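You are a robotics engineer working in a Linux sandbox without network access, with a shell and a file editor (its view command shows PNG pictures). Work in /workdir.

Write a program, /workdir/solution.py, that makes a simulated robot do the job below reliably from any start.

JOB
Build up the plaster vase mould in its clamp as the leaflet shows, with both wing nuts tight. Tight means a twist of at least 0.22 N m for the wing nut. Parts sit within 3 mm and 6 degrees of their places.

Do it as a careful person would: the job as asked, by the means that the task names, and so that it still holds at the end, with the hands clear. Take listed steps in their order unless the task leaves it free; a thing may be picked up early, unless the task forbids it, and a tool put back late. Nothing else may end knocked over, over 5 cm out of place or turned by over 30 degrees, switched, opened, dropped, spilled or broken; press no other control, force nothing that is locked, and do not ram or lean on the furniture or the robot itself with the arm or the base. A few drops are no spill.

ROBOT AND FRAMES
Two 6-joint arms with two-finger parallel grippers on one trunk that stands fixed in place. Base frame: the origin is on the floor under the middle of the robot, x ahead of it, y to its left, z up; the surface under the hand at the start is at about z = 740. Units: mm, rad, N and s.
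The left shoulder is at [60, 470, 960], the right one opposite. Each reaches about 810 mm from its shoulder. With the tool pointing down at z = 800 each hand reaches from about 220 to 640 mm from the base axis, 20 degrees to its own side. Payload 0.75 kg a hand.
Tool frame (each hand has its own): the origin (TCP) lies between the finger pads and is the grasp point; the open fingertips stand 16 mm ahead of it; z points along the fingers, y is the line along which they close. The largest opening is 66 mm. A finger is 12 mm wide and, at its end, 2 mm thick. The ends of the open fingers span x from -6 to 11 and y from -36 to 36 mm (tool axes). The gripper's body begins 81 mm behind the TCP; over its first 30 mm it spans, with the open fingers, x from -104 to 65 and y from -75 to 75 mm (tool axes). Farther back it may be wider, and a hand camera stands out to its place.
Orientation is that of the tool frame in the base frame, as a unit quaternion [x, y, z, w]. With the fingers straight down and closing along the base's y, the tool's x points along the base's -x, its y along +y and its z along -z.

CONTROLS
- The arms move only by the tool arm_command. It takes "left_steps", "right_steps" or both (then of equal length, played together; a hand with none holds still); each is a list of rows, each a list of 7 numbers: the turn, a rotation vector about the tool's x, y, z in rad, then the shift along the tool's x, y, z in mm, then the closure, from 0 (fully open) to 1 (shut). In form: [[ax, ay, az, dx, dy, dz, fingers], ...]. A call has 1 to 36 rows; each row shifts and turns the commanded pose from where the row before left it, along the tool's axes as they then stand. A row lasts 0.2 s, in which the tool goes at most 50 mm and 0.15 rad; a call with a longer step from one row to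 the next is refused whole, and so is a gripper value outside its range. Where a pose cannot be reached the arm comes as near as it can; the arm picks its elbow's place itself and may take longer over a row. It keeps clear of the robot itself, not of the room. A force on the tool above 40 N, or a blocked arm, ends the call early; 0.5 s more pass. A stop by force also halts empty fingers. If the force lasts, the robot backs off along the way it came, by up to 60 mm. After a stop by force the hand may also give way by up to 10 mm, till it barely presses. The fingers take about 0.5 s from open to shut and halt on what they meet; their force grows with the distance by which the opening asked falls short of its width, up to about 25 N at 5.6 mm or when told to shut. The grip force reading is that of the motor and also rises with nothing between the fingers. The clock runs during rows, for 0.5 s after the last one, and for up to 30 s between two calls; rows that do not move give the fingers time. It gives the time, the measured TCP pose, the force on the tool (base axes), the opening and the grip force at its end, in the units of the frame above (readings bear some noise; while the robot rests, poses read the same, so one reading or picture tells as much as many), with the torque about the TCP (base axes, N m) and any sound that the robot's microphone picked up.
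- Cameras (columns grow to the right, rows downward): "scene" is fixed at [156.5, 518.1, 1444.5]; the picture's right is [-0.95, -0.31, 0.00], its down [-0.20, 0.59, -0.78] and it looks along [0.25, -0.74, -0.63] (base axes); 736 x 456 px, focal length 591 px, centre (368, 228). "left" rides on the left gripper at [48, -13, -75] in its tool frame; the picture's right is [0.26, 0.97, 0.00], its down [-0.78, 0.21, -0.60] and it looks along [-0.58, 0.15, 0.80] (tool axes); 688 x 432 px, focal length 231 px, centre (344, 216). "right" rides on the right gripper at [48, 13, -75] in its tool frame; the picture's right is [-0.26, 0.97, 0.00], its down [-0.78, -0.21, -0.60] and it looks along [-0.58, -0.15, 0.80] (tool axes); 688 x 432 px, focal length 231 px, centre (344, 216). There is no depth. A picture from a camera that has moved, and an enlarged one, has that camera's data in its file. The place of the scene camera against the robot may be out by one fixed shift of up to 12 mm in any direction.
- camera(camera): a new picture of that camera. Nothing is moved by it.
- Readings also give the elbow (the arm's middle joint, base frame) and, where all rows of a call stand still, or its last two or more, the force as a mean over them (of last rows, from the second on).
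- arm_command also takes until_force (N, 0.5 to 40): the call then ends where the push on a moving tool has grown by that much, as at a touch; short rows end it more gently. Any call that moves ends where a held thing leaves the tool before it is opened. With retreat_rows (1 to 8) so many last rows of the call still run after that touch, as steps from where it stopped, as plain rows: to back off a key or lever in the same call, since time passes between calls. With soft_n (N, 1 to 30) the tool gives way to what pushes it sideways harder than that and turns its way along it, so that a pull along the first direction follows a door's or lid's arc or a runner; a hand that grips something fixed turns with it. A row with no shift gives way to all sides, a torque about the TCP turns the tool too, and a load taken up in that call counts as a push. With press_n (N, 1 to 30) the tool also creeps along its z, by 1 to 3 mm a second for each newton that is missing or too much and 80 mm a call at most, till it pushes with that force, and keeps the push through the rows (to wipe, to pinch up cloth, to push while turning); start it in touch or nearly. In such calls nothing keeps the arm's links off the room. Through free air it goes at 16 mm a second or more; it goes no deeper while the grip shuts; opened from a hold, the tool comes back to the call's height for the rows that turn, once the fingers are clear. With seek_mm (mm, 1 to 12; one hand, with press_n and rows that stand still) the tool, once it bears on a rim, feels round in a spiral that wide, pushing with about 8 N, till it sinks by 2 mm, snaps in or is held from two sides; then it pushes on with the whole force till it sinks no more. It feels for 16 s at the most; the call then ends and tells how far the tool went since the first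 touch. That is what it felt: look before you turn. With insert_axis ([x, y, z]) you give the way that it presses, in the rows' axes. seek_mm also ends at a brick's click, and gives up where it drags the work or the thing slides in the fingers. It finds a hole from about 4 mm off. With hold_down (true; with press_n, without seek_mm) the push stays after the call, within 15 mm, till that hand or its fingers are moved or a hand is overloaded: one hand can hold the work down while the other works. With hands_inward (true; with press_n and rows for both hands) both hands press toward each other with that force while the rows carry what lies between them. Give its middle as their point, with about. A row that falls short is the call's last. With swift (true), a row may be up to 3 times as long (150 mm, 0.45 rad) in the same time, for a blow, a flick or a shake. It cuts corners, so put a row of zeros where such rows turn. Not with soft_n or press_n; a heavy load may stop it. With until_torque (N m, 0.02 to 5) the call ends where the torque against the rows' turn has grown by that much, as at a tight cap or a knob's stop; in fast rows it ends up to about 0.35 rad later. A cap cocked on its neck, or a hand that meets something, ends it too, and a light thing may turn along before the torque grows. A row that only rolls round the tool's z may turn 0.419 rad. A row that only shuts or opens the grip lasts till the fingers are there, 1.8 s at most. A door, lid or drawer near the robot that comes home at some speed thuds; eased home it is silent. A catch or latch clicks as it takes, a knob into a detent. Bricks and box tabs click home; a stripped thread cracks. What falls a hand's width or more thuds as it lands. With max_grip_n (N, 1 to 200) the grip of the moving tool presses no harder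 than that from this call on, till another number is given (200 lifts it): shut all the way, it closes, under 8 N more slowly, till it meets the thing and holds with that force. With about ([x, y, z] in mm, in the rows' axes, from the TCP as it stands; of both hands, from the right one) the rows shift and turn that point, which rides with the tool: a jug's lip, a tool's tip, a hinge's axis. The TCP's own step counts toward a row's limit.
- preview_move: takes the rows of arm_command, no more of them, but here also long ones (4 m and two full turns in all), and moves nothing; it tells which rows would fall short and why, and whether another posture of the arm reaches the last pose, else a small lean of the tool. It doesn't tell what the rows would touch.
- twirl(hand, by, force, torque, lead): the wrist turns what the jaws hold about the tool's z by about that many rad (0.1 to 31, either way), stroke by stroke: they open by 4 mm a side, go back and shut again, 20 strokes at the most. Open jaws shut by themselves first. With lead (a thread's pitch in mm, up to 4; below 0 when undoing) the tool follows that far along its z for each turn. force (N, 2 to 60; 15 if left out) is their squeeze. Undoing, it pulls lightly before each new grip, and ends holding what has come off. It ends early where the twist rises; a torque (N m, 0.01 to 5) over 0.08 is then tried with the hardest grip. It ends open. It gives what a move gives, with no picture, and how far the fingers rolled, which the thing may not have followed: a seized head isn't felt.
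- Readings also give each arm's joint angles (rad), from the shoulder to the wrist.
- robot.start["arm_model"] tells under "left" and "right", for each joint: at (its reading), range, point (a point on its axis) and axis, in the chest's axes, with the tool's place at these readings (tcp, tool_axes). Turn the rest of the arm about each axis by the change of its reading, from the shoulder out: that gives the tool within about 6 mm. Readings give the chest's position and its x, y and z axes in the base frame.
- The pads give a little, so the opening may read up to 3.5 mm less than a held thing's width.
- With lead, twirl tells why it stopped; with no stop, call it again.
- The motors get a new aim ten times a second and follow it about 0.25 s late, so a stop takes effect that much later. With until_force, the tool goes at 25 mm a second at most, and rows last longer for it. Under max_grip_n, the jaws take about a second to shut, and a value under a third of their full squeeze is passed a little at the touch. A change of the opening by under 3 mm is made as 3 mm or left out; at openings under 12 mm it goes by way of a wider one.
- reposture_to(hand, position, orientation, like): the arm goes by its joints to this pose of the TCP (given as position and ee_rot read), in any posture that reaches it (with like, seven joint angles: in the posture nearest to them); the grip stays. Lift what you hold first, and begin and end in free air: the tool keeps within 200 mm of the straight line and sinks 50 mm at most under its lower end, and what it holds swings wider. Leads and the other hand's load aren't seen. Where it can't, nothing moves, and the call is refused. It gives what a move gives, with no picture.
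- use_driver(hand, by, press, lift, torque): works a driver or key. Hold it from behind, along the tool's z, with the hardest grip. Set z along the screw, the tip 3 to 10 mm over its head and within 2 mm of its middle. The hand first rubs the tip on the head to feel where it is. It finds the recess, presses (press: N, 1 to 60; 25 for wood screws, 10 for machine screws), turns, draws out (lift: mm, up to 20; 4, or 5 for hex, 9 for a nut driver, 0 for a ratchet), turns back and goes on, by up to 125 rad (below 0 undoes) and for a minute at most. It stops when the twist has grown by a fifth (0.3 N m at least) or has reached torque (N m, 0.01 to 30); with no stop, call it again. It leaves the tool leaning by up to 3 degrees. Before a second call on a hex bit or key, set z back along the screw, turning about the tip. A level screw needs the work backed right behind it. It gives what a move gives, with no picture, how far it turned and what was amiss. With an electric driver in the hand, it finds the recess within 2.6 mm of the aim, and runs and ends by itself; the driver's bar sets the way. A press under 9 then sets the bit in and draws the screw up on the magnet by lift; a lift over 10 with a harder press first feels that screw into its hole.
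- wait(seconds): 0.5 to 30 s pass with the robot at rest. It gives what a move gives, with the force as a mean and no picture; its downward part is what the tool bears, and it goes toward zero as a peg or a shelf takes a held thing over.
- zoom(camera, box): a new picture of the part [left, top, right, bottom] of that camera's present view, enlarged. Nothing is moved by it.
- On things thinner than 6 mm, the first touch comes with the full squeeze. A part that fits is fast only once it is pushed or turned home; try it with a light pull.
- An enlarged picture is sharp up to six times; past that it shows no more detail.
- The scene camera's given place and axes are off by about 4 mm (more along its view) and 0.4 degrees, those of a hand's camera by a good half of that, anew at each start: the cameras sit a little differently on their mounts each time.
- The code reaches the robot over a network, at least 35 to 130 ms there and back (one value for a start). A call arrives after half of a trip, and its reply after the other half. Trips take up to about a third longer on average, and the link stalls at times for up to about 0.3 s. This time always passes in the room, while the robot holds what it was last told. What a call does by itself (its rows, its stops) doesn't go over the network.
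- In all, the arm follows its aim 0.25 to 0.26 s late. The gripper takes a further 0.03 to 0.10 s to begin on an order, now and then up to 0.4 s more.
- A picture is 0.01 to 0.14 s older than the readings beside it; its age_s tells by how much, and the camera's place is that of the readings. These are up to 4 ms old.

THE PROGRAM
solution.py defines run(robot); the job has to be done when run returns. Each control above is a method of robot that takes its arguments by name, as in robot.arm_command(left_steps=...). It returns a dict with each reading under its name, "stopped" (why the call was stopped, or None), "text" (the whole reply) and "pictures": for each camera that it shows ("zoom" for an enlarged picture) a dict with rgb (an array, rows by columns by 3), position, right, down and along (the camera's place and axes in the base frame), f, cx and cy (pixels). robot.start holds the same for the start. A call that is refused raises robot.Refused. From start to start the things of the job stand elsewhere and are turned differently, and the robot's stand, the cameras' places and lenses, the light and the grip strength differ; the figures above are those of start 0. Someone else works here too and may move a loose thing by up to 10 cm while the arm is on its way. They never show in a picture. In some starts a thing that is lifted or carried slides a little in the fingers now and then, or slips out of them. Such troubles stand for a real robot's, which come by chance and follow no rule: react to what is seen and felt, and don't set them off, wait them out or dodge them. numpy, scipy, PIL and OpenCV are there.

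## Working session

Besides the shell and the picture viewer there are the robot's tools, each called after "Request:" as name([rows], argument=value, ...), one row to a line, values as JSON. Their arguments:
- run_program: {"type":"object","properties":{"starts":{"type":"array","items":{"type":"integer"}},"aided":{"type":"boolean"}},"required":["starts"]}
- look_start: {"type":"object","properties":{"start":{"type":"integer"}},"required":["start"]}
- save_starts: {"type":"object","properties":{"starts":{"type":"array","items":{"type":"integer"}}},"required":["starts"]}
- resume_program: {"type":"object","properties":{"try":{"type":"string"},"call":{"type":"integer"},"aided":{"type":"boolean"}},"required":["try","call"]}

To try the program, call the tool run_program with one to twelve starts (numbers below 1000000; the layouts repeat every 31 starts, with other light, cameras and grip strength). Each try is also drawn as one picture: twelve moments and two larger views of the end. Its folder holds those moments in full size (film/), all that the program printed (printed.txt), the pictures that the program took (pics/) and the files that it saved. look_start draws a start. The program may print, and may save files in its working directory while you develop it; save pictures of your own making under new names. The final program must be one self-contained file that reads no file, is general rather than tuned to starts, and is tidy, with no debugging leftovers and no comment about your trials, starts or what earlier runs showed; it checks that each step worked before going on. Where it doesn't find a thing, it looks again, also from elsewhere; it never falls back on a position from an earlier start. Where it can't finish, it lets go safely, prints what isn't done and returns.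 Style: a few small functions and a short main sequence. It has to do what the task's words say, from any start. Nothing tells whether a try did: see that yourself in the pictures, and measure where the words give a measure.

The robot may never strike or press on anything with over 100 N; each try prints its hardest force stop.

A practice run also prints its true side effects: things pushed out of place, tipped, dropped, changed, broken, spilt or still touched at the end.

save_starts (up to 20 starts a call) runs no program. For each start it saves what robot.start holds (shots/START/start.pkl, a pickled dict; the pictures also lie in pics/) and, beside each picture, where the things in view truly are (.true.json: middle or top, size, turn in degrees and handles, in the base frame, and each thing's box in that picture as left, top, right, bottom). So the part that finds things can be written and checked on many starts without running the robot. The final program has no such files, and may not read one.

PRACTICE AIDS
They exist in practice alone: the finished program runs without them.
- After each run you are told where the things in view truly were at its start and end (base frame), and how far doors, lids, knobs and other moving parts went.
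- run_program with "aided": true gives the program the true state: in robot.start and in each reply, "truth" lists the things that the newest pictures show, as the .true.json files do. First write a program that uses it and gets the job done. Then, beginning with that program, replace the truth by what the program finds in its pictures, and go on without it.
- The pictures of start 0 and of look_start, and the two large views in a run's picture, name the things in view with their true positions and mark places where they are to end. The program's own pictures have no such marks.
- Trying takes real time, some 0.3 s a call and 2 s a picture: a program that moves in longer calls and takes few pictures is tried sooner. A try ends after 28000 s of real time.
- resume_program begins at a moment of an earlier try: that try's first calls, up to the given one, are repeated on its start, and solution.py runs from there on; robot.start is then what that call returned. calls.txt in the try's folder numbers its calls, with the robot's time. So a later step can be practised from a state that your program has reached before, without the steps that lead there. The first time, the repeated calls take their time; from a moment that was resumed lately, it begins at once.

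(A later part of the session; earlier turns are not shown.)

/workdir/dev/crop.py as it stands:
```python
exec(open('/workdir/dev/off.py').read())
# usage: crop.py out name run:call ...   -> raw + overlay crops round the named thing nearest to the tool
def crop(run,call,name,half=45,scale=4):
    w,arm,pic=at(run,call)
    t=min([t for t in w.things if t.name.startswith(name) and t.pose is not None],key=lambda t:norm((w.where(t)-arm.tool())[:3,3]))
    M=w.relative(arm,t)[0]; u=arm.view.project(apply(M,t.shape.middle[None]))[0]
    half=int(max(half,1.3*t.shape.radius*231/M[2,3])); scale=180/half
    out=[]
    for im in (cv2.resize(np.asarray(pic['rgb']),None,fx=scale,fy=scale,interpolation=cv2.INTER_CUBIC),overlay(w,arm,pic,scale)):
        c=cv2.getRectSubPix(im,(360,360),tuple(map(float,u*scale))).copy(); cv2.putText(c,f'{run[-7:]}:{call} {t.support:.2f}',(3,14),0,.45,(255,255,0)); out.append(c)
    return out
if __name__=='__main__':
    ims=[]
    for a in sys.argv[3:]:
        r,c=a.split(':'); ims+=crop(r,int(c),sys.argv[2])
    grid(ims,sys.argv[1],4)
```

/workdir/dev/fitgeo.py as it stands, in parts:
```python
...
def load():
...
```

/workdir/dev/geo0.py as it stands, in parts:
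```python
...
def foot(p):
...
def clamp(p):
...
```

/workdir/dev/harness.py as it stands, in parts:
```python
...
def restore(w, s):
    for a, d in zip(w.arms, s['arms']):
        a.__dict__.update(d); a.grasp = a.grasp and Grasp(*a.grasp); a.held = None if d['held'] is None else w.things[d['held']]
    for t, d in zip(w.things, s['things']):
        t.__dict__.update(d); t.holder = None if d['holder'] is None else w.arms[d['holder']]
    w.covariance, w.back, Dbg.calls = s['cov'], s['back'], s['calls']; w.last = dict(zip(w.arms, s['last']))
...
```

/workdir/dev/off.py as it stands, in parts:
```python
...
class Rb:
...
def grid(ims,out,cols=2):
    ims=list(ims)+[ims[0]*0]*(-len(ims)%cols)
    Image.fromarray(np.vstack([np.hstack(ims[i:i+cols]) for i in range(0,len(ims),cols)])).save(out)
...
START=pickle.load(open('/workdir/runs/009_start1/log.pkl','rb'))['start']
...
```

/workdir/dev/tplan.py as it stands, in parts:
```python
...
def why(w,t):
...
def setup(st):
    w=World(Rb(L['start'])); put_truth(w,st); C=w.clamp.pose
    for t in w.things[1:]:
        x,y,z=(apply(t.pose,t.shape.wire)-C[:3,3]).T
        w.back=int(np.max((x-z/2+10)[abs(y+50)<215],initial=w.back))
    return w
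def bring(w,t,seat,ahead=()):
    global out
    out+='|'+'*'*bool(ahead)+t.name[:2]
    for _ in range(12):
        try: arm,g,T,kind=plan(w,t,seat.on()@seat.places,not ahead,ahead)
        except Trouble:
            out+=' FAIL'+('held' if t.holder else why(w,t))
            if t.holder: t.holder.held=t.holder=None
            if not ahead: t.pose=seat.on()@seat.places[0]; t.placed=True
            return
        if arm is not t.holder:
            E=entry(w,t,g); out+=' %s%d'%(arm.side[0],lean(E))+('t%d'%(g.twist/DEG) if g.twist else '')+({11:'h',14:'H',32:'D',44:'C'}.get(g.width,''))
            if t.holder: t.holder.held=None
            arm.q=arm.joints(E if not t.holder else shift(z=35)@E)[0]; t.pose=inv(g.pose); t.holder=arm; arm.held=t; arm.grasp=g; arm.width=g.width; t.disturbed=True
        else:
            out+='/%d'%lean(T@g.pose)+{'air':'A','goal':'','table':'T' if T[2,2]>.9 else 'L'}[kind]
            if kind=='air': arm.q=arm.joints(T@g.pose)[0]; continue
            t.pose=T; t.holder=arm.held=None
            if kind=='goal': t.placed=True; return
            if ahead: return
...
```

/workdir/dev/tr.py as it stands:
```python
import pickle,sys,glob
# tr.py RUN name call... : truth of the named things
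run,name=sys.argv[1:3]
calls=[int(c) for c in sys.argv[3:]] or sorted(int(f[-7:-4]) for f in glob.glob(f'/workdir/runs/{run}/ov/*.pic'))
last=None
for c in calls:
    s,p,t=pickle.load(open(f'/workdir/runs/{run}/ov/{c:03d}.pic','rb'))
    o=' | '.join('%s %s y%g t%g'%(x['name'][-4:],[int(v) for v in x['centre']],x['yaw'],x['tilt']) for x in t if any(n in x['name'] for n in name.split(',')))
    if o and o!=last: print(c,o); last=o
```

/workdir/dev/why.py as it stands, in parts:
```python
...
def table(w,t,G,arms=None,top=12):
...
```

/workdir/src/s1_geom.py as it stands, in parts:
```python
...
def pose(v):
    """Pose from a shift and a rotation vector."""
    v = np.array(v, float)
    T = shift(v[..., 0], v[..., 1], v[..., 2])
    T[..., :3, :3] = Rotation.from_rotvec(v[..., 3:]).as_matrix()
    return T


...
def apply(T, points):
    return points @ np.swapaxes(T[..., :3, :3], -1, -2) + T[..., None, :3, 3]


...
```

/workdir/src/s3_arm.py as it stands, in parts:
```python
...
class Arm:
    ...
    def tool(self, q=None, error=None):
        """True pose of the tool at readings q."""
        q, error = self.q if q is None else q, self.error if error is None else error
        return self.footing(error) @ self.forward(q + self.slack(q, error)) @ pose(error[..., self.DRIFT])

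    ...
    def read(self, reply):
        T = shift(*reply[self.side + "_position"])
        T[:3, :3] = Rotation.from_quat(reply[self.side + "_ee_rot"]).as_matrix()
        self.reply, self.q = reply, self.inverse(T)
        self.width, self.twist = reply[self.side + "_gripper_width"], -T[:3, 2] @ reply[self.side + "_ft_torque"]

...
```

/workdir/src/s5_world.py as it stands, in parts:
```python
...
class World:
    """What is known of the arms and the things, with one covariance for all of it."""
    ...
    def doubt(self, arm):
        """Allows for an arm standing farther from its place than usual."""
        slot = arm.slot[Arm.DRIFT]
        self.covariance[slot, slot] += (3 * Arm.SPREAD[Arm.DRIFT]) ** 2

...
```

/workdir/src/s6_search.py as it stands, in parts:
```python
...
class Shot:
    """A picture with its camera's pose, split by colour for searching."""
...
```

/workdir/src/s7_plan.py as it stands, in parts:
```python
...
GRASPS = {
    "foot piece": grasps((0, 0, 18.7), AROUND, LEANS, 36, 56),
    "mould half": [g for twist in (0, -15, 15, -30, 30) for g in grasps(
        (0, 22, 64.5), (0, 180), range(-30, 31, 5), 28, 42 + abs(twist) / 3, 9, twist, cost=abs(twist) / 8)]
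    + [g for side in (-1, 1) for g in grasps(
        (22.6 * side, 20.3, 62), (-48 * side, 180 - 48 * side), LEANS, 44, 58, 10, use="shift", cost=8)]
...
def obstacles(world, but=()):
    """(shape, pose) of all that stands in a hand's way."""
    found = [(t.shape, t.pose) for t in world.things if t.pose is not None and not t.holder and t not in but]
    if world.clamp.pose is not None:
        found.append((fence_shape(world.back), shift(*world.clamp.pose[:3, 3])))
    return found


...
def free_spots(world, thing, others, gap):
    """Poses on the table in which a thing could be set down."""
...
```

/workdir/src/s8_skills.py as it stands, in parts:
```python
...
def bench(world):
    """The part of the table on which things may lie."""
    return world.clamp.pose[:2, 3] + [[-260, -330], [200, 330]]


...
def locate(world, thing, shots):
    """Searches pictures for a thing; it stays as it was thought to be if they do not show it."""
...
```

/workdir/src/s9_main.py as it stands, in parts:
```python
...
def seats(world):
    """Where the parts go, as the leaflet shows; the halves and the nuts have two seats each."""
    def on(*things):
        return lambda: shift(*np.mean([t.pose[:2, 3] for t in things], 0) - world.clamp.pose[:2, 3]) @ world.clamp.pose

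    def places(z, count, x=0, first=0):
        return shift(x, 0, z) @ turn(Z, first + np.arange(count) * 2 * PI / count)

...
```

```bash
cd /workdir; export OMP_NUM_THREADS=1 OPENBLAS_NUM_THREADS=1; sed -i 's/^def bring(w,t,seat,ahead=()):/real_bring=bring\ndef bring(w,t,seat,ahead=()):/' dev/tplan.py; python3 dev/tplan.py 7; cat > /tmp/f.py <<'EOF'
import sys; sys.argv=['x']
exec(open('/workdir/dev/why.py').read().split("if __name__=='__main__':\n  w=setup(17)")[0])
def state(run,call):
    w=World(Rb(START)); restore(w,pickle.load(open(f'/workdir/runs/{run}/state{call:03d}.pkl','rb'))); return w
w=state('024_start7',21); print(w.back, w.clamp.pose[:3,3]); table(w,w.foot,GRASPS['foot piece'],top=5)
s=seats(w)[w.foot]; w.foot.pose=s.on()@s.places[0]; print('goal'); table(w,w.foot,GRASPS['foot piece'],top=5)
w=state('024_start6',22); w.nuts[1].pose=w.clamp.pose@pose([172.6,-109.4,8.4,*np.radians([91.7,-24.3,-55])]); print(w.back); table(w,w.nuts[1],GRASPS['wing nut'],top=5)
EOF
python3 /tmp/f.py | sed 's/np.float64//g'; python3 dev/crop.py /tmp/c.png wing 024_start6:26 024_start6:32; python3 dev/tr.py 024_start6 nut 24 26 32
```

```text
7 145 |fo FAIL[('r', 45, 10.9, 'body-fence', 21, 0.6), ('l', 0, -99, '')]|mo l15t-29/15|mo l10/10|ba r10/10T l10/10|co l14/14|ba l16/16|wi l7h/7L l0h/45A r33/12T r24/24 sr20|wi l50/40T l4/4 sl2 sr20 37
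142 [495.7  68.4 740. ]
(((9.2), 'body-clamp'), 'r', 36, 0, 28, (1.5), (22.6), (1.2), -10, 0)
(((9.0), 'body-fence'), 'r', 36, 0, 21, (0.6), (7.0), (1.2), 34, 0)
(((8.7), 'body-clamp'), 'r', 36, 0, 28, (1.4), (22.6), (1.2), -10, 1)
(((7.6), 'body-clamp'), 'r', 36, 0, 21, (1.2), (16.4), (1.2), 4, 0)
(((7.6), 'body-clamp'), 'r', 36, 0, 21, (0.8), (16.4), (1.2), 4, 1)
goal
(((11.0), 'fing-clamp'), 'l', 36, 0, 42, (2.1), (25.0), (1.2), 0, 1)
(((11.0), 'fing-clamp'), 'l', 36, 0, 35, (1.4), (25.0), (1.2), 0, 1)
(((11.0), 'fing-clamp'), 'l', 36, 0, 35, (1.4), (25.0), (1.2), 0, 0)
(((10.9), 'fing-clamp'), 'l', 36, 0, 42, (2.1), (25.0), (1.1), 0, 0)
(((8.9), 'body-clamp'), 'l', 36, 0, 28, (0.9), (25.0), (1.2), 0, 1)
153
(((2.0), 'body-mould half'), 'l', 32, 0, 30, (1.2), (25.0), (6.4), -29, 0)
(((-0.3), 'fing-wing nut'), 'l', 32, 0, 32, (1.7), (4.9), (3.0), -56, 0)
(((-0.4), 'fing-wing nut'), 'l', 32, 0, 37, (2.9), (19.8), (3.1), -49, 0)
(((-7.4), 'body-mould half'), 'l', 32, 0, 25, (2.4), (25.0), (6.5), -37, 1)
(((-13.3), 'body-fence'), 'l', 38, 0, 46, (3.9), (-12.1), (7.6), -71, 1)
24  nut [622, 86, 748] y-74 t90 |  nut [573, -71, 748] y-6 t90
32  nut [604, 86, 748] y40 t90 |  nut [573, -71, 748] y-6 t90
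```

View /tmp/c.png

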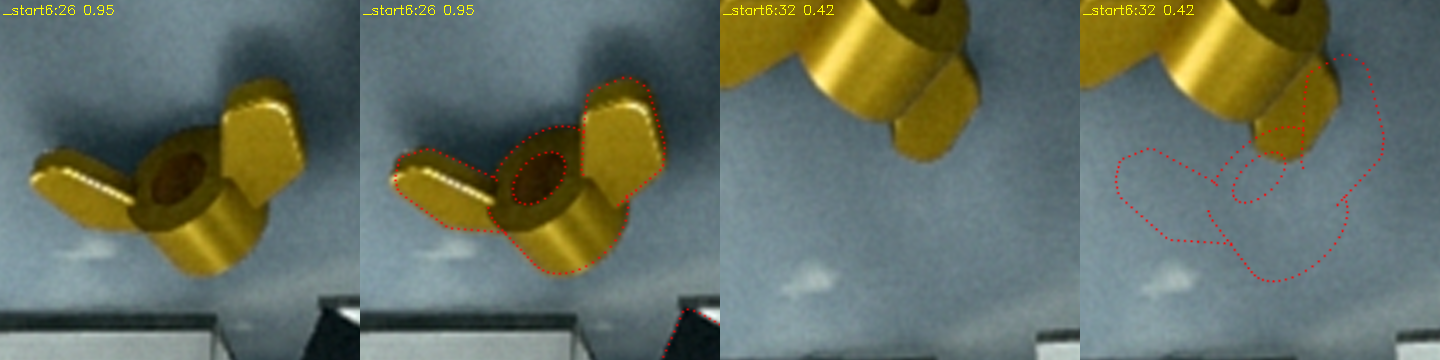

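```bash
cd /workdir; export OMP_NUM_THREADS=1 OPENBLAS_NUM_THREADS=1; cat > dev/top.py <<'EOF'
def top(w,extra=(),size=1.0):
    """plan view of the world, x up, y left"""
    c=w.clamp.pose[:2,3]; im=np.full((int(520*size),int(760*size),3),255,np.uint8)
    px=lambda P:np.c_[(c[1]+400-P[:,1]),(c[0]+250-P[:,0])]*size
    col={'wood':(200,150,80),'plaster':(170,170,170),'blue':(40,60,220),'brass':(220,190,0),None:(255,200,200)}
    for s,T in obstacles(w)[::-1]:
        for k in s.corners:
            P=apply(T,k); cv2.fillConvexPoly(im,cv2.convexHull(np.int32(px(P))),col[s.colour]); cv2.polylines(im,[cv2.convexHull(np.int32(px(P)))],True,(90,90,90))
    for s,T in extra:
        for k in s.corners: cv2.polylines(im,[cv2.convexHull(np.int32(px(apply(T,k))))],True,(255,0,0))
    for a in w.arms:
        for r in (600,700): cv2.circle(im,tuple(map(int,px(a.base[None,:3,3])[0])),int(r*size),(0,170,0))
    return im
def state(run,call):
    w=World(Rb(START)); restore(w,pickle.load(open(f'/workdir/runs/{run}/state{call:03d}.pkl','rb'))); return w
EOF
cat > /tmp/f.py <<'EOF'
import sys; sys.argv=['x']
exec(open('/workdir/dev/why.py').read().split("if __name__=='__main__':\n  w=setup(17)")[0]); exec(open('/workdir/dev/top.py').read())
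ims=[]
w=state('024_start7',21); S=free_spots(w,w.foot,obstacles(w,[w.foot]),9.); print(len(S)); ims.append(top(w,[(w.foot.shape,T) for T in S[:40]]))
for run,call in (('024_start6',32),('024_start3',654)):
    w,arm,pic=at(run,call); t=min(w.nuts,key=lambda t:norm((t.pose-arm.tool())[:3,3])); t.disturbed=True; w.doubt(arm); print(locate(w,t,[Shot(w,arm,bench(w))]),t.pose[:3].round(2))
    table(w,t,GRASPS['wing nut'],top=5); ims.append(top(w))
w=state('024_start16',20); ims.append(top(w))
grid(ims,'/tmp/c.png',2)
EOF
python3 /tmp/f.py | sed 's/np.float64//g'; grep -A60 "^632 BRING" runs/024_start3/log.txt | cut -c1-160 | grep -v travel | head -62
```

```text
20
True [[  0.7   0.3   0.6 599.9]
 [  0.6   0.2  -0.8  93.8]
 [ -0.3   0.9   0.  748.5]]
(((10.2), 'body-mould half'), 'l', 32, 0, 37, (2.9), (19.8), (3.1), -49, 0)
(((6.9), 'body-fence'), 'l', 32, 0, 32, (1.7), (4.9), (3.0), -56, 0)
(((1.3), 'body-mould half'), 'l', 32, 0, 30, (1.2), (25.0), (6.4), -29, 0)
(((-7.6), 'body-mould half'), 'l', 32, 0, 25, (2.5), (25.0), (6.5), -37, 1)
(((-12.6), 'body-fence'), 'l', 38, 0, 46, (4.0), (-12.3), (7.6), -71, 1)
True [[ -0.6   0.2   0.8 681.3]
 [  0.7  -0.3   0.7 -57.9]
 [  0.3   0.9   0.  748.5]]
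632 BRING wing nut t2172
632   plan left air give w11 lean 45 t2172
632 PICK left wing nut w11 lean 6 tw 0 at [218.6 181.1   8.5  72.6 -63.5 -62.9] t2172
637 look l wi95 dtool [-0.7 -0.   2.   1.6  0.5 -0.4] 
638   move  miss [ 3.2 -0.1  2.4 -0.1 -0.1  0.2] F [-4.1  4.8  2.3]
639 look l wi92 dtool [-0.1 -0.1  0.5  0.1  0.  -0. ] 
640   move  miss [ 0.6  0.2  1.3 -0.4 -0.2  0.3] F [-3.9  4.2  3.4]
640   trim True [ 0.6  0.2  1.3 -0.4 -0.2  0.3]
641   move  miss [-1.5  3.  -1.1  0.4  0.  -0.3] F [ 1.7 -1.9  2.3]
642   grip 0 -> 10.7 33.4N
643   move  miss [ 0.5 -1.2  0.6 -0.2 -0.   0. ] F [ 0.4  0.3 -5.8]
644 look l wi85 cl90 dtool [-0.1 -0.2 -0.1  0.   0.   0. ] dheld[ 0.6 -1.1  2.3  0.6  1.6 -1.1]
644   check_hold 3.2 [218.1 180.8  36.5  75.2 -61.6 -61.3]
644   pick in hand vs plan [-0.3 -2.1 -0.9  0.9  1.3 -1. ]
644   plan left table give w11 lean 6 t2215
644 SET_DOWN  t2215
644 CARRY  t2215
646 look l wi96 dtool [-0.   0.1  0.5  0.  -0.1 -0.1] dheld[-0.   0.2  0.2  0.9  0.  -1.9]
646   check_hold 0.7 [185.4 157.6  37.1  -2.8 127.2 125.4]
647   move  miss [-0.5  3.4 -0.6  0.5  0.2  0. ] F [ 0.6 -1.4  2.3]
647   trim True [-0.5  3.4 -0.5  0.5  0.2  0. ]
648   follow [183.9 160.    8.2  -0.9 126.9 127.5] F [-0.5  0.7  1.3]
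648   sink 9.6 [183.9 160.    8.2  -0.9 126.9 127.5] F [-0.5  0.7  1.3]
649   grip 22.7 -> 22.6 0.0N
650   move  miss [ 0.6 -1.6  0.6 -0.4 -0.4 -0. ] F [ 1.2 -0.7 -4.5]
651 look l wi86 dtool [-1.3 -0.1 -0.4 -0.   0.1  0.1] 
651   plan left goal final w38 lean 28 t2249
651 PICK left wing nut w38 lean 37 tw 0 at [183.5 166.9   8.2  17.4  94.6 150. ] t2249
654 look l wi!38 ba96 cl95 dtool [ 0.   0.3  0.1  0.2 -0.1  0.1] 
654   search wing nut 0.41
654   locate wing nut True [  27.3 -192.     8.7   92.1   16.4   47.9]
654 TROUBLE the wing nut is not where it was
654 TROUBLE found no way to move the wing nut
654 TROUBLE found no way to move the wing nut
654 TROUBLE found no way to move the wing nut
654 TROUBLE found no way to move the wing nut
654 TROUBLE found no way to move the wing nut
654 TROUBLE found no way to move the wing nut
654 FAILED Traceback (most recent call last):
  File "solution.py", line 1740, in build
    _build(w); log('DONE')
    ~~~~~~^^^
  File "solution.py", line 1610, in build
    bring(world, nut, seat[nut])
    ~~~~~^^^^^^^^^^^^^^^^^^^^^^^
  File "solution.py", line 1696, in g
    r = f(*a, **k); s = after(r, *a, **k)
  File "solution.py", line 1444, in bring
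    arm, grasp, T, kind = plan(world, thing, seat.on() @ seat.places, direct, ahead)
                          ~~~~^^^^^^^^^^^^^^^^^^^^^^^^^^^^^^^^^^^^^^^^^^^^^^^^^^^^^^
  File "solution.py", line 1696, in g
    r = f(*a, **k); s = after(r, *a, **k)
  File "solution.py", line 1045, in plan
    raise Trouble(f"found no way to move the {thing.name}")
<run_path>.Trouble: found no way to move the wing nut

656 END t2383
```

View /tmp/c.png

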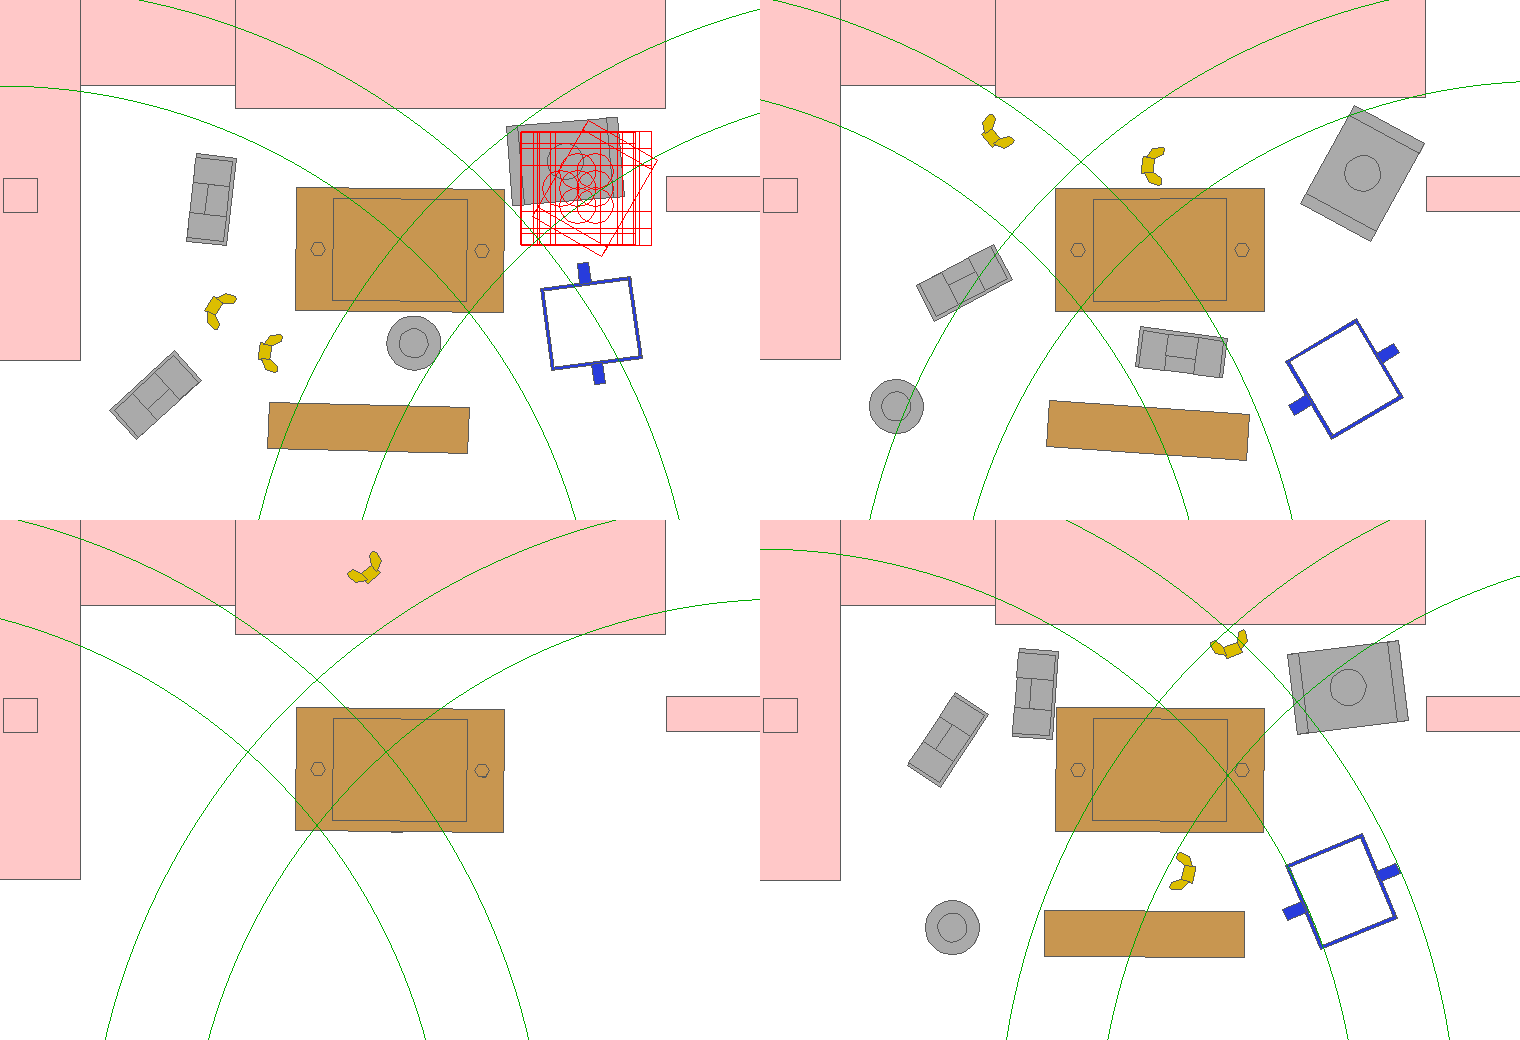

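```bash
cd /workdir; export OMP_NUM_THREADS=1 OPENBLAS_NUM_THREADS=1; python3 dev/tr.py 024_start3 nut 644 646 651 654;  python3 dev/crop.py /tmp/c.png wing 024_start3:644 024_start3:646 024_start3:651 024_start3:654; grep -A400 "^323 BRING" runs/024_start16/log.txt | cut -c1-150 | grep -v "travel\|look\|check_hold\|CARRY\|trim" | head -90
```

```text
644  nut [311, 126, 778] y10 t90 |  nut [490, -162, 903] y149 t0
646  nut [321, 106, 779] y-91 t89 |  nut [490, -162, 903] y149 t0
651  nut [314, 105, 747] y-91 t123 |  nut [490, -162, 903] y149 t0
323 BRING wing nut t1353
323   plan left air give w11 lean 45 t1353
323 PICK left wing nut w11 lean 2 tw 0 at [184.8  85.1   8.   83.5 -66.2 -87.5] t1353
326   move  miss [-0.3 -0.3 -1.2  0.  -0.1 -0.1] F [ 0.5 -0.5  3.5]
328   move  miss [ 0.5 -0.7 -0.7 -0.1  0.1  0.2] F [ 0.6 -0.5  2.9]
329   move  miss [ 1.3 -0.2 -0.3 -0.  -0.3 -0.2] F [-2.8  2.7  2.7]
330   grip 0 -> 10.9 23.1N
331   move  miss [-1.2  1.5 -0.2  0.6  0.3 -0.1] F [ 1.4 -2.  -5.3]
332   pick in hand vs plan [ 2.7  0.7 -0.2  0.4  0.5  9.4]
332   plan left air give w11 lean 47 t1373
334   plan right goal final w38 lean 11 t1387
334 PICK right wing nut w38 lean 36 tw 0 at [ -66.8  120.1  194.7   46.8  -29.8 -108. ] t1387
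337   move  miss [-0.8 -0.1  0.8  0.1  0.  -0.4] F [6.9 6.8 0.3]
339   move  miss [ 0.7 -1.7  0.7 -0.1  0.2  0.1] F [-0.2 -0.6  2.2]
341   move  miss [ 1.   0.5  3.3  0.4 -0.4  0. ] F [-3.5 -7.5 -0.7]
342   grip 0 -> 37.1 23.0N
343   grip 20.9 -> 20.7 0.1N
344   move  miss [-1.  -0.   1.4 -0.1  0.2 -0.2] F [ 5.3 -5.9 -0.7]
346   move  miss [ 0.1  0.6  0.1 -0.   0.2 -0.1] F [-0.8 -1.1 -4.9]
347   pick in hand vs plan [-0.3  3.1 -0.1  1.1  0.8  0.2]
347   plan right goal final w38 lean 13 t1432
347 INSERT  t1432
350   move  miss [ 0.4 -1.5  0.9 -0.2 -0.  -0.1] F [2.4 3.9 3.1]
352   move  miss [ 0.5 -0.3  2.5 -0.  -0.4  0.1] F [ 8.8 13.1  1.4]
359 START_THREAD  t1452
360   follow [-80.2  -0.5 160.4   0.1  -0.6  15.3] F [-2.  -2.   3.6]
361   follow [-78.7  -2.1 158.3  -0.5  -0.7 -26.6] F [ 7.1 10.4  8.8]
362 STOPPED arm_command stopped in row 2 (right hand): the force on the tool passed its limit at 40 N (the readings are from after the stop); the comm
362 TROUBLE the right arm was stopped: stopped in row 2 (right hand): the force on the tool passed its limit at 40 N (the readings are from after the 
362   plan right goal final w38 lean 11 t1458
362 INSERT  t1458
365   move  miss [ -1.9  -0.3 -11.3  -0.8   1.1   0.2] F [ 9.2 12.1  1.8]
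367   move  miss [ 1.2 -1.4 -0.4 -0.3  0.1 -0.3] F [0.7 1.2 1.4]
370 START_THREAD  t1473
371   follow [-81.7   1.2 159.5  -0.4   0.5  14.7] F [-4.8 -6.8  0.4]
372   follow [-81.    0.7 159.6  -0.6   0.4 -32.9] F [ -8.2 -13.   -3.4]
373   follow [-80.5   0.4 167.6  -0.9  -0.1 -32.9] F [ 6.6  9.1 -0.5]
373   start_thread False [-80.5   0.4 167.6  -0.9  -0.1 -32.9]
374   follow [-79.5   1.  175.2  -1.1  -0.4 -32.8] F [ -9.1 -14.   -2.9]
374   move touch miss [ 0.7 -1.  -5.2 -0.2  0.3 -0.2] F [ -9.1 -14.   -2.9]
375   move  miss [-0.6 -0.5 -0.5 -0.3  0.1 -0.2] F [ 8.9 12.5  1.9]
377   move  miss [ 1.4  0.5 -1.4  0.1 -0.1 -0.2] F [ -8.8 -11.2  -2.5]
391 START_THREAD  t1509
392   follow [-81.9  -1.7 159.6  -0.4   1.1  14.9] F [-5.2 -6.1  3.3]
393   follow [-83.1  -0.6 157.5   0.    1.8 -45. ] F [ -9.8 -14.9   0. ]
394   follow [-83.2  -0.4 157.7  -0.2   1.7 -45.4] F [  4.8   4.2 -12.1]
395   follow [-83.2  -0.6 157.6  -0.3   1.6 -45.5] F [-1.3 -4.4 -9.3]
395   start_thread True [-83.2  -0.6 157.6  -0.3   1.6 -45.5]
395   insert [-83.2  -0.6 157.6  -0.3   1.6 -45.5]
395 LEAVE_IN_PLACE  t1520
396   grip 48 -> 48.3 0.0N
397 STOPPED arm_command stopped in row 10 (right hand): the force on the tool passed its limit at 41 N (the readings are from after the stop); the com
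397 TROUBLE the right arm was stopped: stopped in row 10 (right hand): the force on the tool passed its limit at 41 N (the readings are from after the
397   plan left goal final w38 lean 19 t1525
397 PICK left wing nut w38 lean 20 tw 0 at [-83.2  -0.6 157.6  -0.3   1.6 -45.5] t1525
398 STOPPED arm_command stopped in row 4 (right hand): the force on the tool passed its limit at 42 N (the readings are from after the stop); the comm
398 TROUBLE the right arm was stopped: stopped in row 4 (right hand): the force on the tool passed its limit at 42 N (the readings are from after the 
398   plan left goal final w38 lean 19 t1527
398 PICK left wing nut w38 lean 20 tw 0 at [-83.2  -0.6 157.6  -0.3   1.6 -45.5] t1527
404   move  miss [-0.1 -0.5  3.2 -0.3 -0.2 -0. ] F [ 10.5 -12.4   1.3]
406   move  miss [ 0.1 -0.3 -2.9  0.2  0.  -0.2] F [-2.5  4.5  0.4]
407   move  miss [ 0.5  0.3 -1.1 -0.1  0.   0.1] F [-6.3  9.2 -1.7]
408   grip 0 -> 37.1 23.6N
409 STOPPED arm_command stopped in row 7 (left hand): the held thing left the tool; the commanded pose is now the measured one
409 TROUBLE the left arm was stopped: stopped in row 7 (left hand): the held thing left the tool; the commanded pose is now the measured one
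410   grip 66 -> 65.6 0.1N
411   move  miss [ 1.7  0.5 -2.1  0.4  0.1  0.2] F [-9.1 11.4 -5.1]
411 SURVEY  t1575
431   search wing nut 0.32
431   locate wing nut False 
431 SURVEY  t1663
451   search wing nut 0.28
451   locate wing nut False 
451 SURVEY  t1745
470   search wing nut 0.31
470   locate wing nut False 
470 FAILED Traceback (most recent call last):
  File "solution.py", line 1740, in build
    _build(w); log('DONE')
    ~~~~~~^^^
  File "solution.py", line 1610, in build
    bring(world, nut, seat[nut])
    ~~~~~^^^^^^^^^^^^^^^^^^^^^^^
  File "solution.py", line 1696, in g
    r = f(*a, **k); s = after(r, *a, **k)
  File "solution.py", line 1442, in bring
    search_for(world, [thing])
    ~~~~~~~~~~^^^^^^^^^^^^^^^^
  File "solution.py", line 1212, in search_for
    raise Trouble(f"the {thing.name} was not found")
```

View /tmp/c.png

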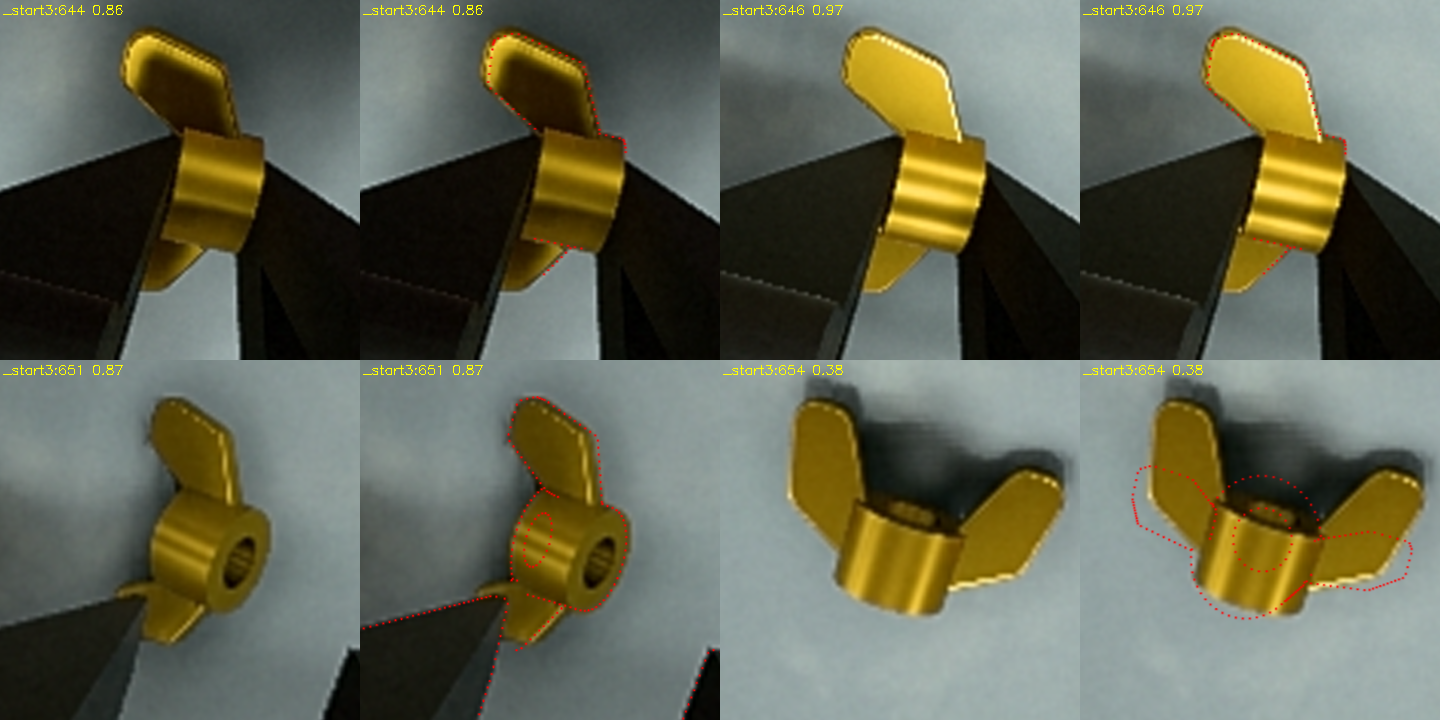

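```bash
cd /workdir; grep -A400 "^258 BRING" runs/024_start8/log.txt | cut -c1-190 | grep -v "CARRY\|trim\|TROUBLE" | head -75; python3 dev/tr.py 024_start8 bar | tail -12; sed -n '300,310p' runs/024_start8/calls.txt | cut -c1-200
```

```text
258 BRING bar t1034
258   plan right goal final w46 lean 11 t1034
258 PICK right bar w46 lean 12 tw 0 at [ -29.2  187.3   -0.6   -0.2    0.3 -179.6] t1034
259   travel [-3.8 -3.  -0.2 -0.1  0.7 -0.3]
260 look r ba100 wi88 mo96 fo98 cl86 dtool [ 0.4  0.6  0.2 -0.2  0.2 -0.2] 
261   move  miss [-0.2 -1.7 -1.9 -0.2  0.1  0.1] F [1.3 3.3 4. ]
262 look r ba100 wi86 mo97 fo96 cl84 dtool [-0.3 -0.2 -0.  -0.1 -0.  -0. ] 
263   move  miss [-1.3  1.5  1.3  0.1  0.1  0.2] F [-3.2 -4.9  2.5]
265   move  miss [-0.1 -1.  -2.5 -0.3 -0.   0.2] F [0.4 1.7 2.3]
266   grip 0 -> 45.2 32.7N
267   move  miss [ 2.5  3.4  2.7  0.7 -0.6 -0.1] F [-0.8 -1.9 -4.8]
268 look r ba99 wi91 mo93 fo84 cl87 dtool [-0.1 -0.1  0.1  0.  -0.1  0. ] dheld[-0.1  0.2  1.5  0.1  0.5 -0. ]
268   check_hold 2.5 [ -33.   189.3   27.    -0.9    1.3 -179.7]
268   pick in hand vs plan [ 0.9  0.1 -1.   0.1  0.3  0.1]
268   plan right goal final w46 lean 12 t1054
268 INSERT  t1054
271 look r ba99 ba92 mo100 cl97 wi89 dtool [-1.2  0.  -1.4 -0.1  0.   0. ] dheld[-0.2 -0.1 -0.4 -0.2  0.3  0.1]
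271   check_hold 1.0 [  1.4   1.  225.    0.1   0.1   0.8]
273 look r ba98 ba87 mo100 cl98 wi93 dtool [ 0.1  0.  -0.1  0.   0.   0. ] dheld[-0.1  0.  -0.1 -0.1  0.   0. ]
273   check_hold 0.3 [  1.3  -1.7 184.7  -0.5   0.2  -0. ]
274   move  miss [ 0.3 -0.2  2.3  0.2 -0.2  0.1] F [ 9.3  9.5 -0.1]
275 look r ba100 ba87 mo100 cl98 wi88 dtool [ 0.  -0.2 -0.2  0.   0.   0. ] dheld[-0.   0.  -0.1  0.1 -0.  -0. ]
275   check_hold 0.2 [  0.6  -0.  170.2  -0.   -0.1  -0.1]
276   move  miss [-0.5  0.2  0.8 -0.3 -0.1 -0.4] F [11.3  9.6  0.4]
278 look r ba100 ba85 mo100 cl97 wi82 dtool [ 0.2 -0.  -0.3  0.  -0.   0. ] dheld[-0.  0. -0.  0. -0. -0.]
278   check_hold 0.0 [  0.2  -0.5 166.2   0.   -0.6  -0.3]
280   sink 12.7 [ -1.1   0.4 154.1   0.7   0.   -0.3] F [1.7 1.4 2.5]
281 look r ba99 ba84 mo100 cl98 wi92 dtool [ 0.1  0.2 -0.   0.1  0.1  0. ] dheld[-0.   0.   0.   0.1  0.  -0. ]
281   check_hold 0.1 [ -1.3   0.5 154.2   0.7   0.1  -0.4]
282   move touch miss [-0.2  1.2 -0.4  0.5  0.3 -0.2] F [1.6 0.8 1.4]
290   sink 4.9 [  0.8   0.4 139.2  -0.7   0.5  -0.4] F [-6.6 -5.4  3.8]
291 look r ba99 ba89 mo100 cl97 wi91 dtool [-0.1 -0.3  0.3 -0.1  0.   0. ] dheld[ 0.   0.  -0.   0.  -0.1  0. ]
291   check_hold 0.2 [  1.1   0.3 138.9  -0.7   0.3  -0.4]
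291   insert [  1.1   0.3 138.9  -0.7   0.3  -0.4]
291 LEAVE_IN_PLACE  t1110
292   grip 57.2 -> 57.0 0.0N
293   move  miss [-0.7  2.2 -4.   0.1  0.5  0.1] F [-2.4 -2.1 -3.7]
294   travel [ 0.6 -0.  -2.6 -0.1  0.6 -0.1]
295 look r anew ba98 ba96 mo79 fo80 cl91 dtool [-1.  -0.2  0.2  0.1 -0.1  0. ] 
295   inspect bar [  1.5   0.2 138.4  -0.1  -0.3  -0.3]
295   sits bar True [ 1.5  0.2 -0.1 -0.1 -0.3 -0.3]
295   leave_in_place ba[  1.5   0.2 138.4  -0.1  -0.3  -0.3] ba[  0.9  -1.2  80.8  -0.   -0.3 179.7] fo[-0.5 -0.6 18.4 -0.2 -0.5 -0.1] mo[ 0.4  0.1 36.3  0.4 -0.1 -0.3] mo[  1.4  -1.9  36.5 
295 SAVED 295
295 BRING wing nut t1128
295   plan right table level w38 lean 48 t1136
295 PICK right wing nut w38 lean 42 tw 0 at [-225.2   50.6    8.     3.9  125.1  125. ] t1136
296   travel [ 0.8 -1.1 -1.2 -0.2  0.2  0.3]
297 look r wi97 mo93 mo100 fo93 cl87 dtool [-1.7 -0.1 -0.8  0.   0.5  0.1] 
298   move  miss [ 1.5  0.8 -0.3  0.1 -0.2  0.3] F [-3.2 -3.6  4.5]
299 look r wi90 fo96 cl87 dtool [-0.1 -0.1 -0.1  0.  -0.   0.1] 
300   move  miss [-0.2 -0.5  0.2  0.1  0.   0.2] F [-3.2 -3.4  3.9]
301   move  miss [-0.4 -0.6 -0.6 -0.1  0.1 -0.1] F [-3.  -3.   3.8]
302   grip 0 -> 37.2 32.6N
303   move  miss [-0.8 -0.3 -1.4 -0.3 -0.3  0.1] F [ 3.1  2.9 -5.7]
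304 look r wi97 fo98 cl86 dtool [-0.1  0.   0.1 -0.   0.1 -0. ] dheld[-1.   0.1  0.3  1.   0.6 -0.2]
304   check_hold 1.1 [-223.8   48.6   39.1    3.3  125.5  124.2]
304   pick in hand vs plan [-0.4 -0.5  0.6  0.9  0.6 -0. ]
304   plan right table level w38 lean 48 t1177
304 SET_DOWN  t1177
305 STOPPED arm_command stopped in row 27 (right hand): the force on the tool passed its limit at 46 N (the readings are from after the stop); the commanded pose is now the measured one
306 STOPPED arm_command stopped in row 9 (right hand): the force on the tool passed its limit at 46 N (the readings are from after the stop); the commanded pose is now the measured one
306   plan right table level w38 lean 48 t1210
306 SET_DOWN  t1210
307 STOPPED arm_command stopped in row 8 (right hand): the force on the tool passed its limit at 46 N (the readings are from after the stop); the commanded pose is now the measured one
308 STOPPED arm_command stopped in row 8 (right hand): the force on the tool passed its limit at 44 N (the readings are from after the stop); the commanded pose is now the measured one
308   plan right table level w38 lean 48 t1236
308 SET_DOWN  t1236
309 STOPPED arm_command stopped in row 7 (right hand): the force on the tool passed its limit at 43 N (the readings are from after the stop); the commanded pose is now the measured one
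310 STOPPED arm_command stopped in row 7 (right hand): the force on the tool passed its limit at 44 N (the readings are from after the stop); the commanded pose is now the measured one
310   plan right table level w38 lean 48 t1261
310 SET_DOWN  t1261
311 STOPPED arm_command stopped in row 7 (right hand): the force on the tool passed its limit at 47 N (the readings are from after the stop); the commanded pose is now the measured one
312 STOPPED arm_command stopped in row 7 (right hand): the force on the tool passed its limit at 47 N (the readings are from after the stop); the commanded pose is now the measured one
312   plan right table level w38 lean 48 t1285
312 SET_DOWN  t1285
4  bar [304, -109, 747] y-90 t0
268  bar [301, -112, 774] y-90 t1
271  bar [489, -79, 971] y91 t1
273  bar [491, -79, 931] y90 t0
275  bar [490, -79, 916] y90 t1
278  bar [491, -80, 912] y90 t1
281  bar [490, -81, 900] y90 t1
291  bar [490, -79, 885] y89 t0
336  bar [375, -111, 747] y106 t0
300 658.8 s arm_command
301 660.5 s arm_command
302 661.9 s arm_command
303 663.9 s arm_command
304 664.0 s camera
305 677.1 s arm_command
306 679.5 s arm_command
307 689.6 s arm_command
308 691.7 s arm_command
309 701.5 s arm_command
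310 703.5 s arm_command
```

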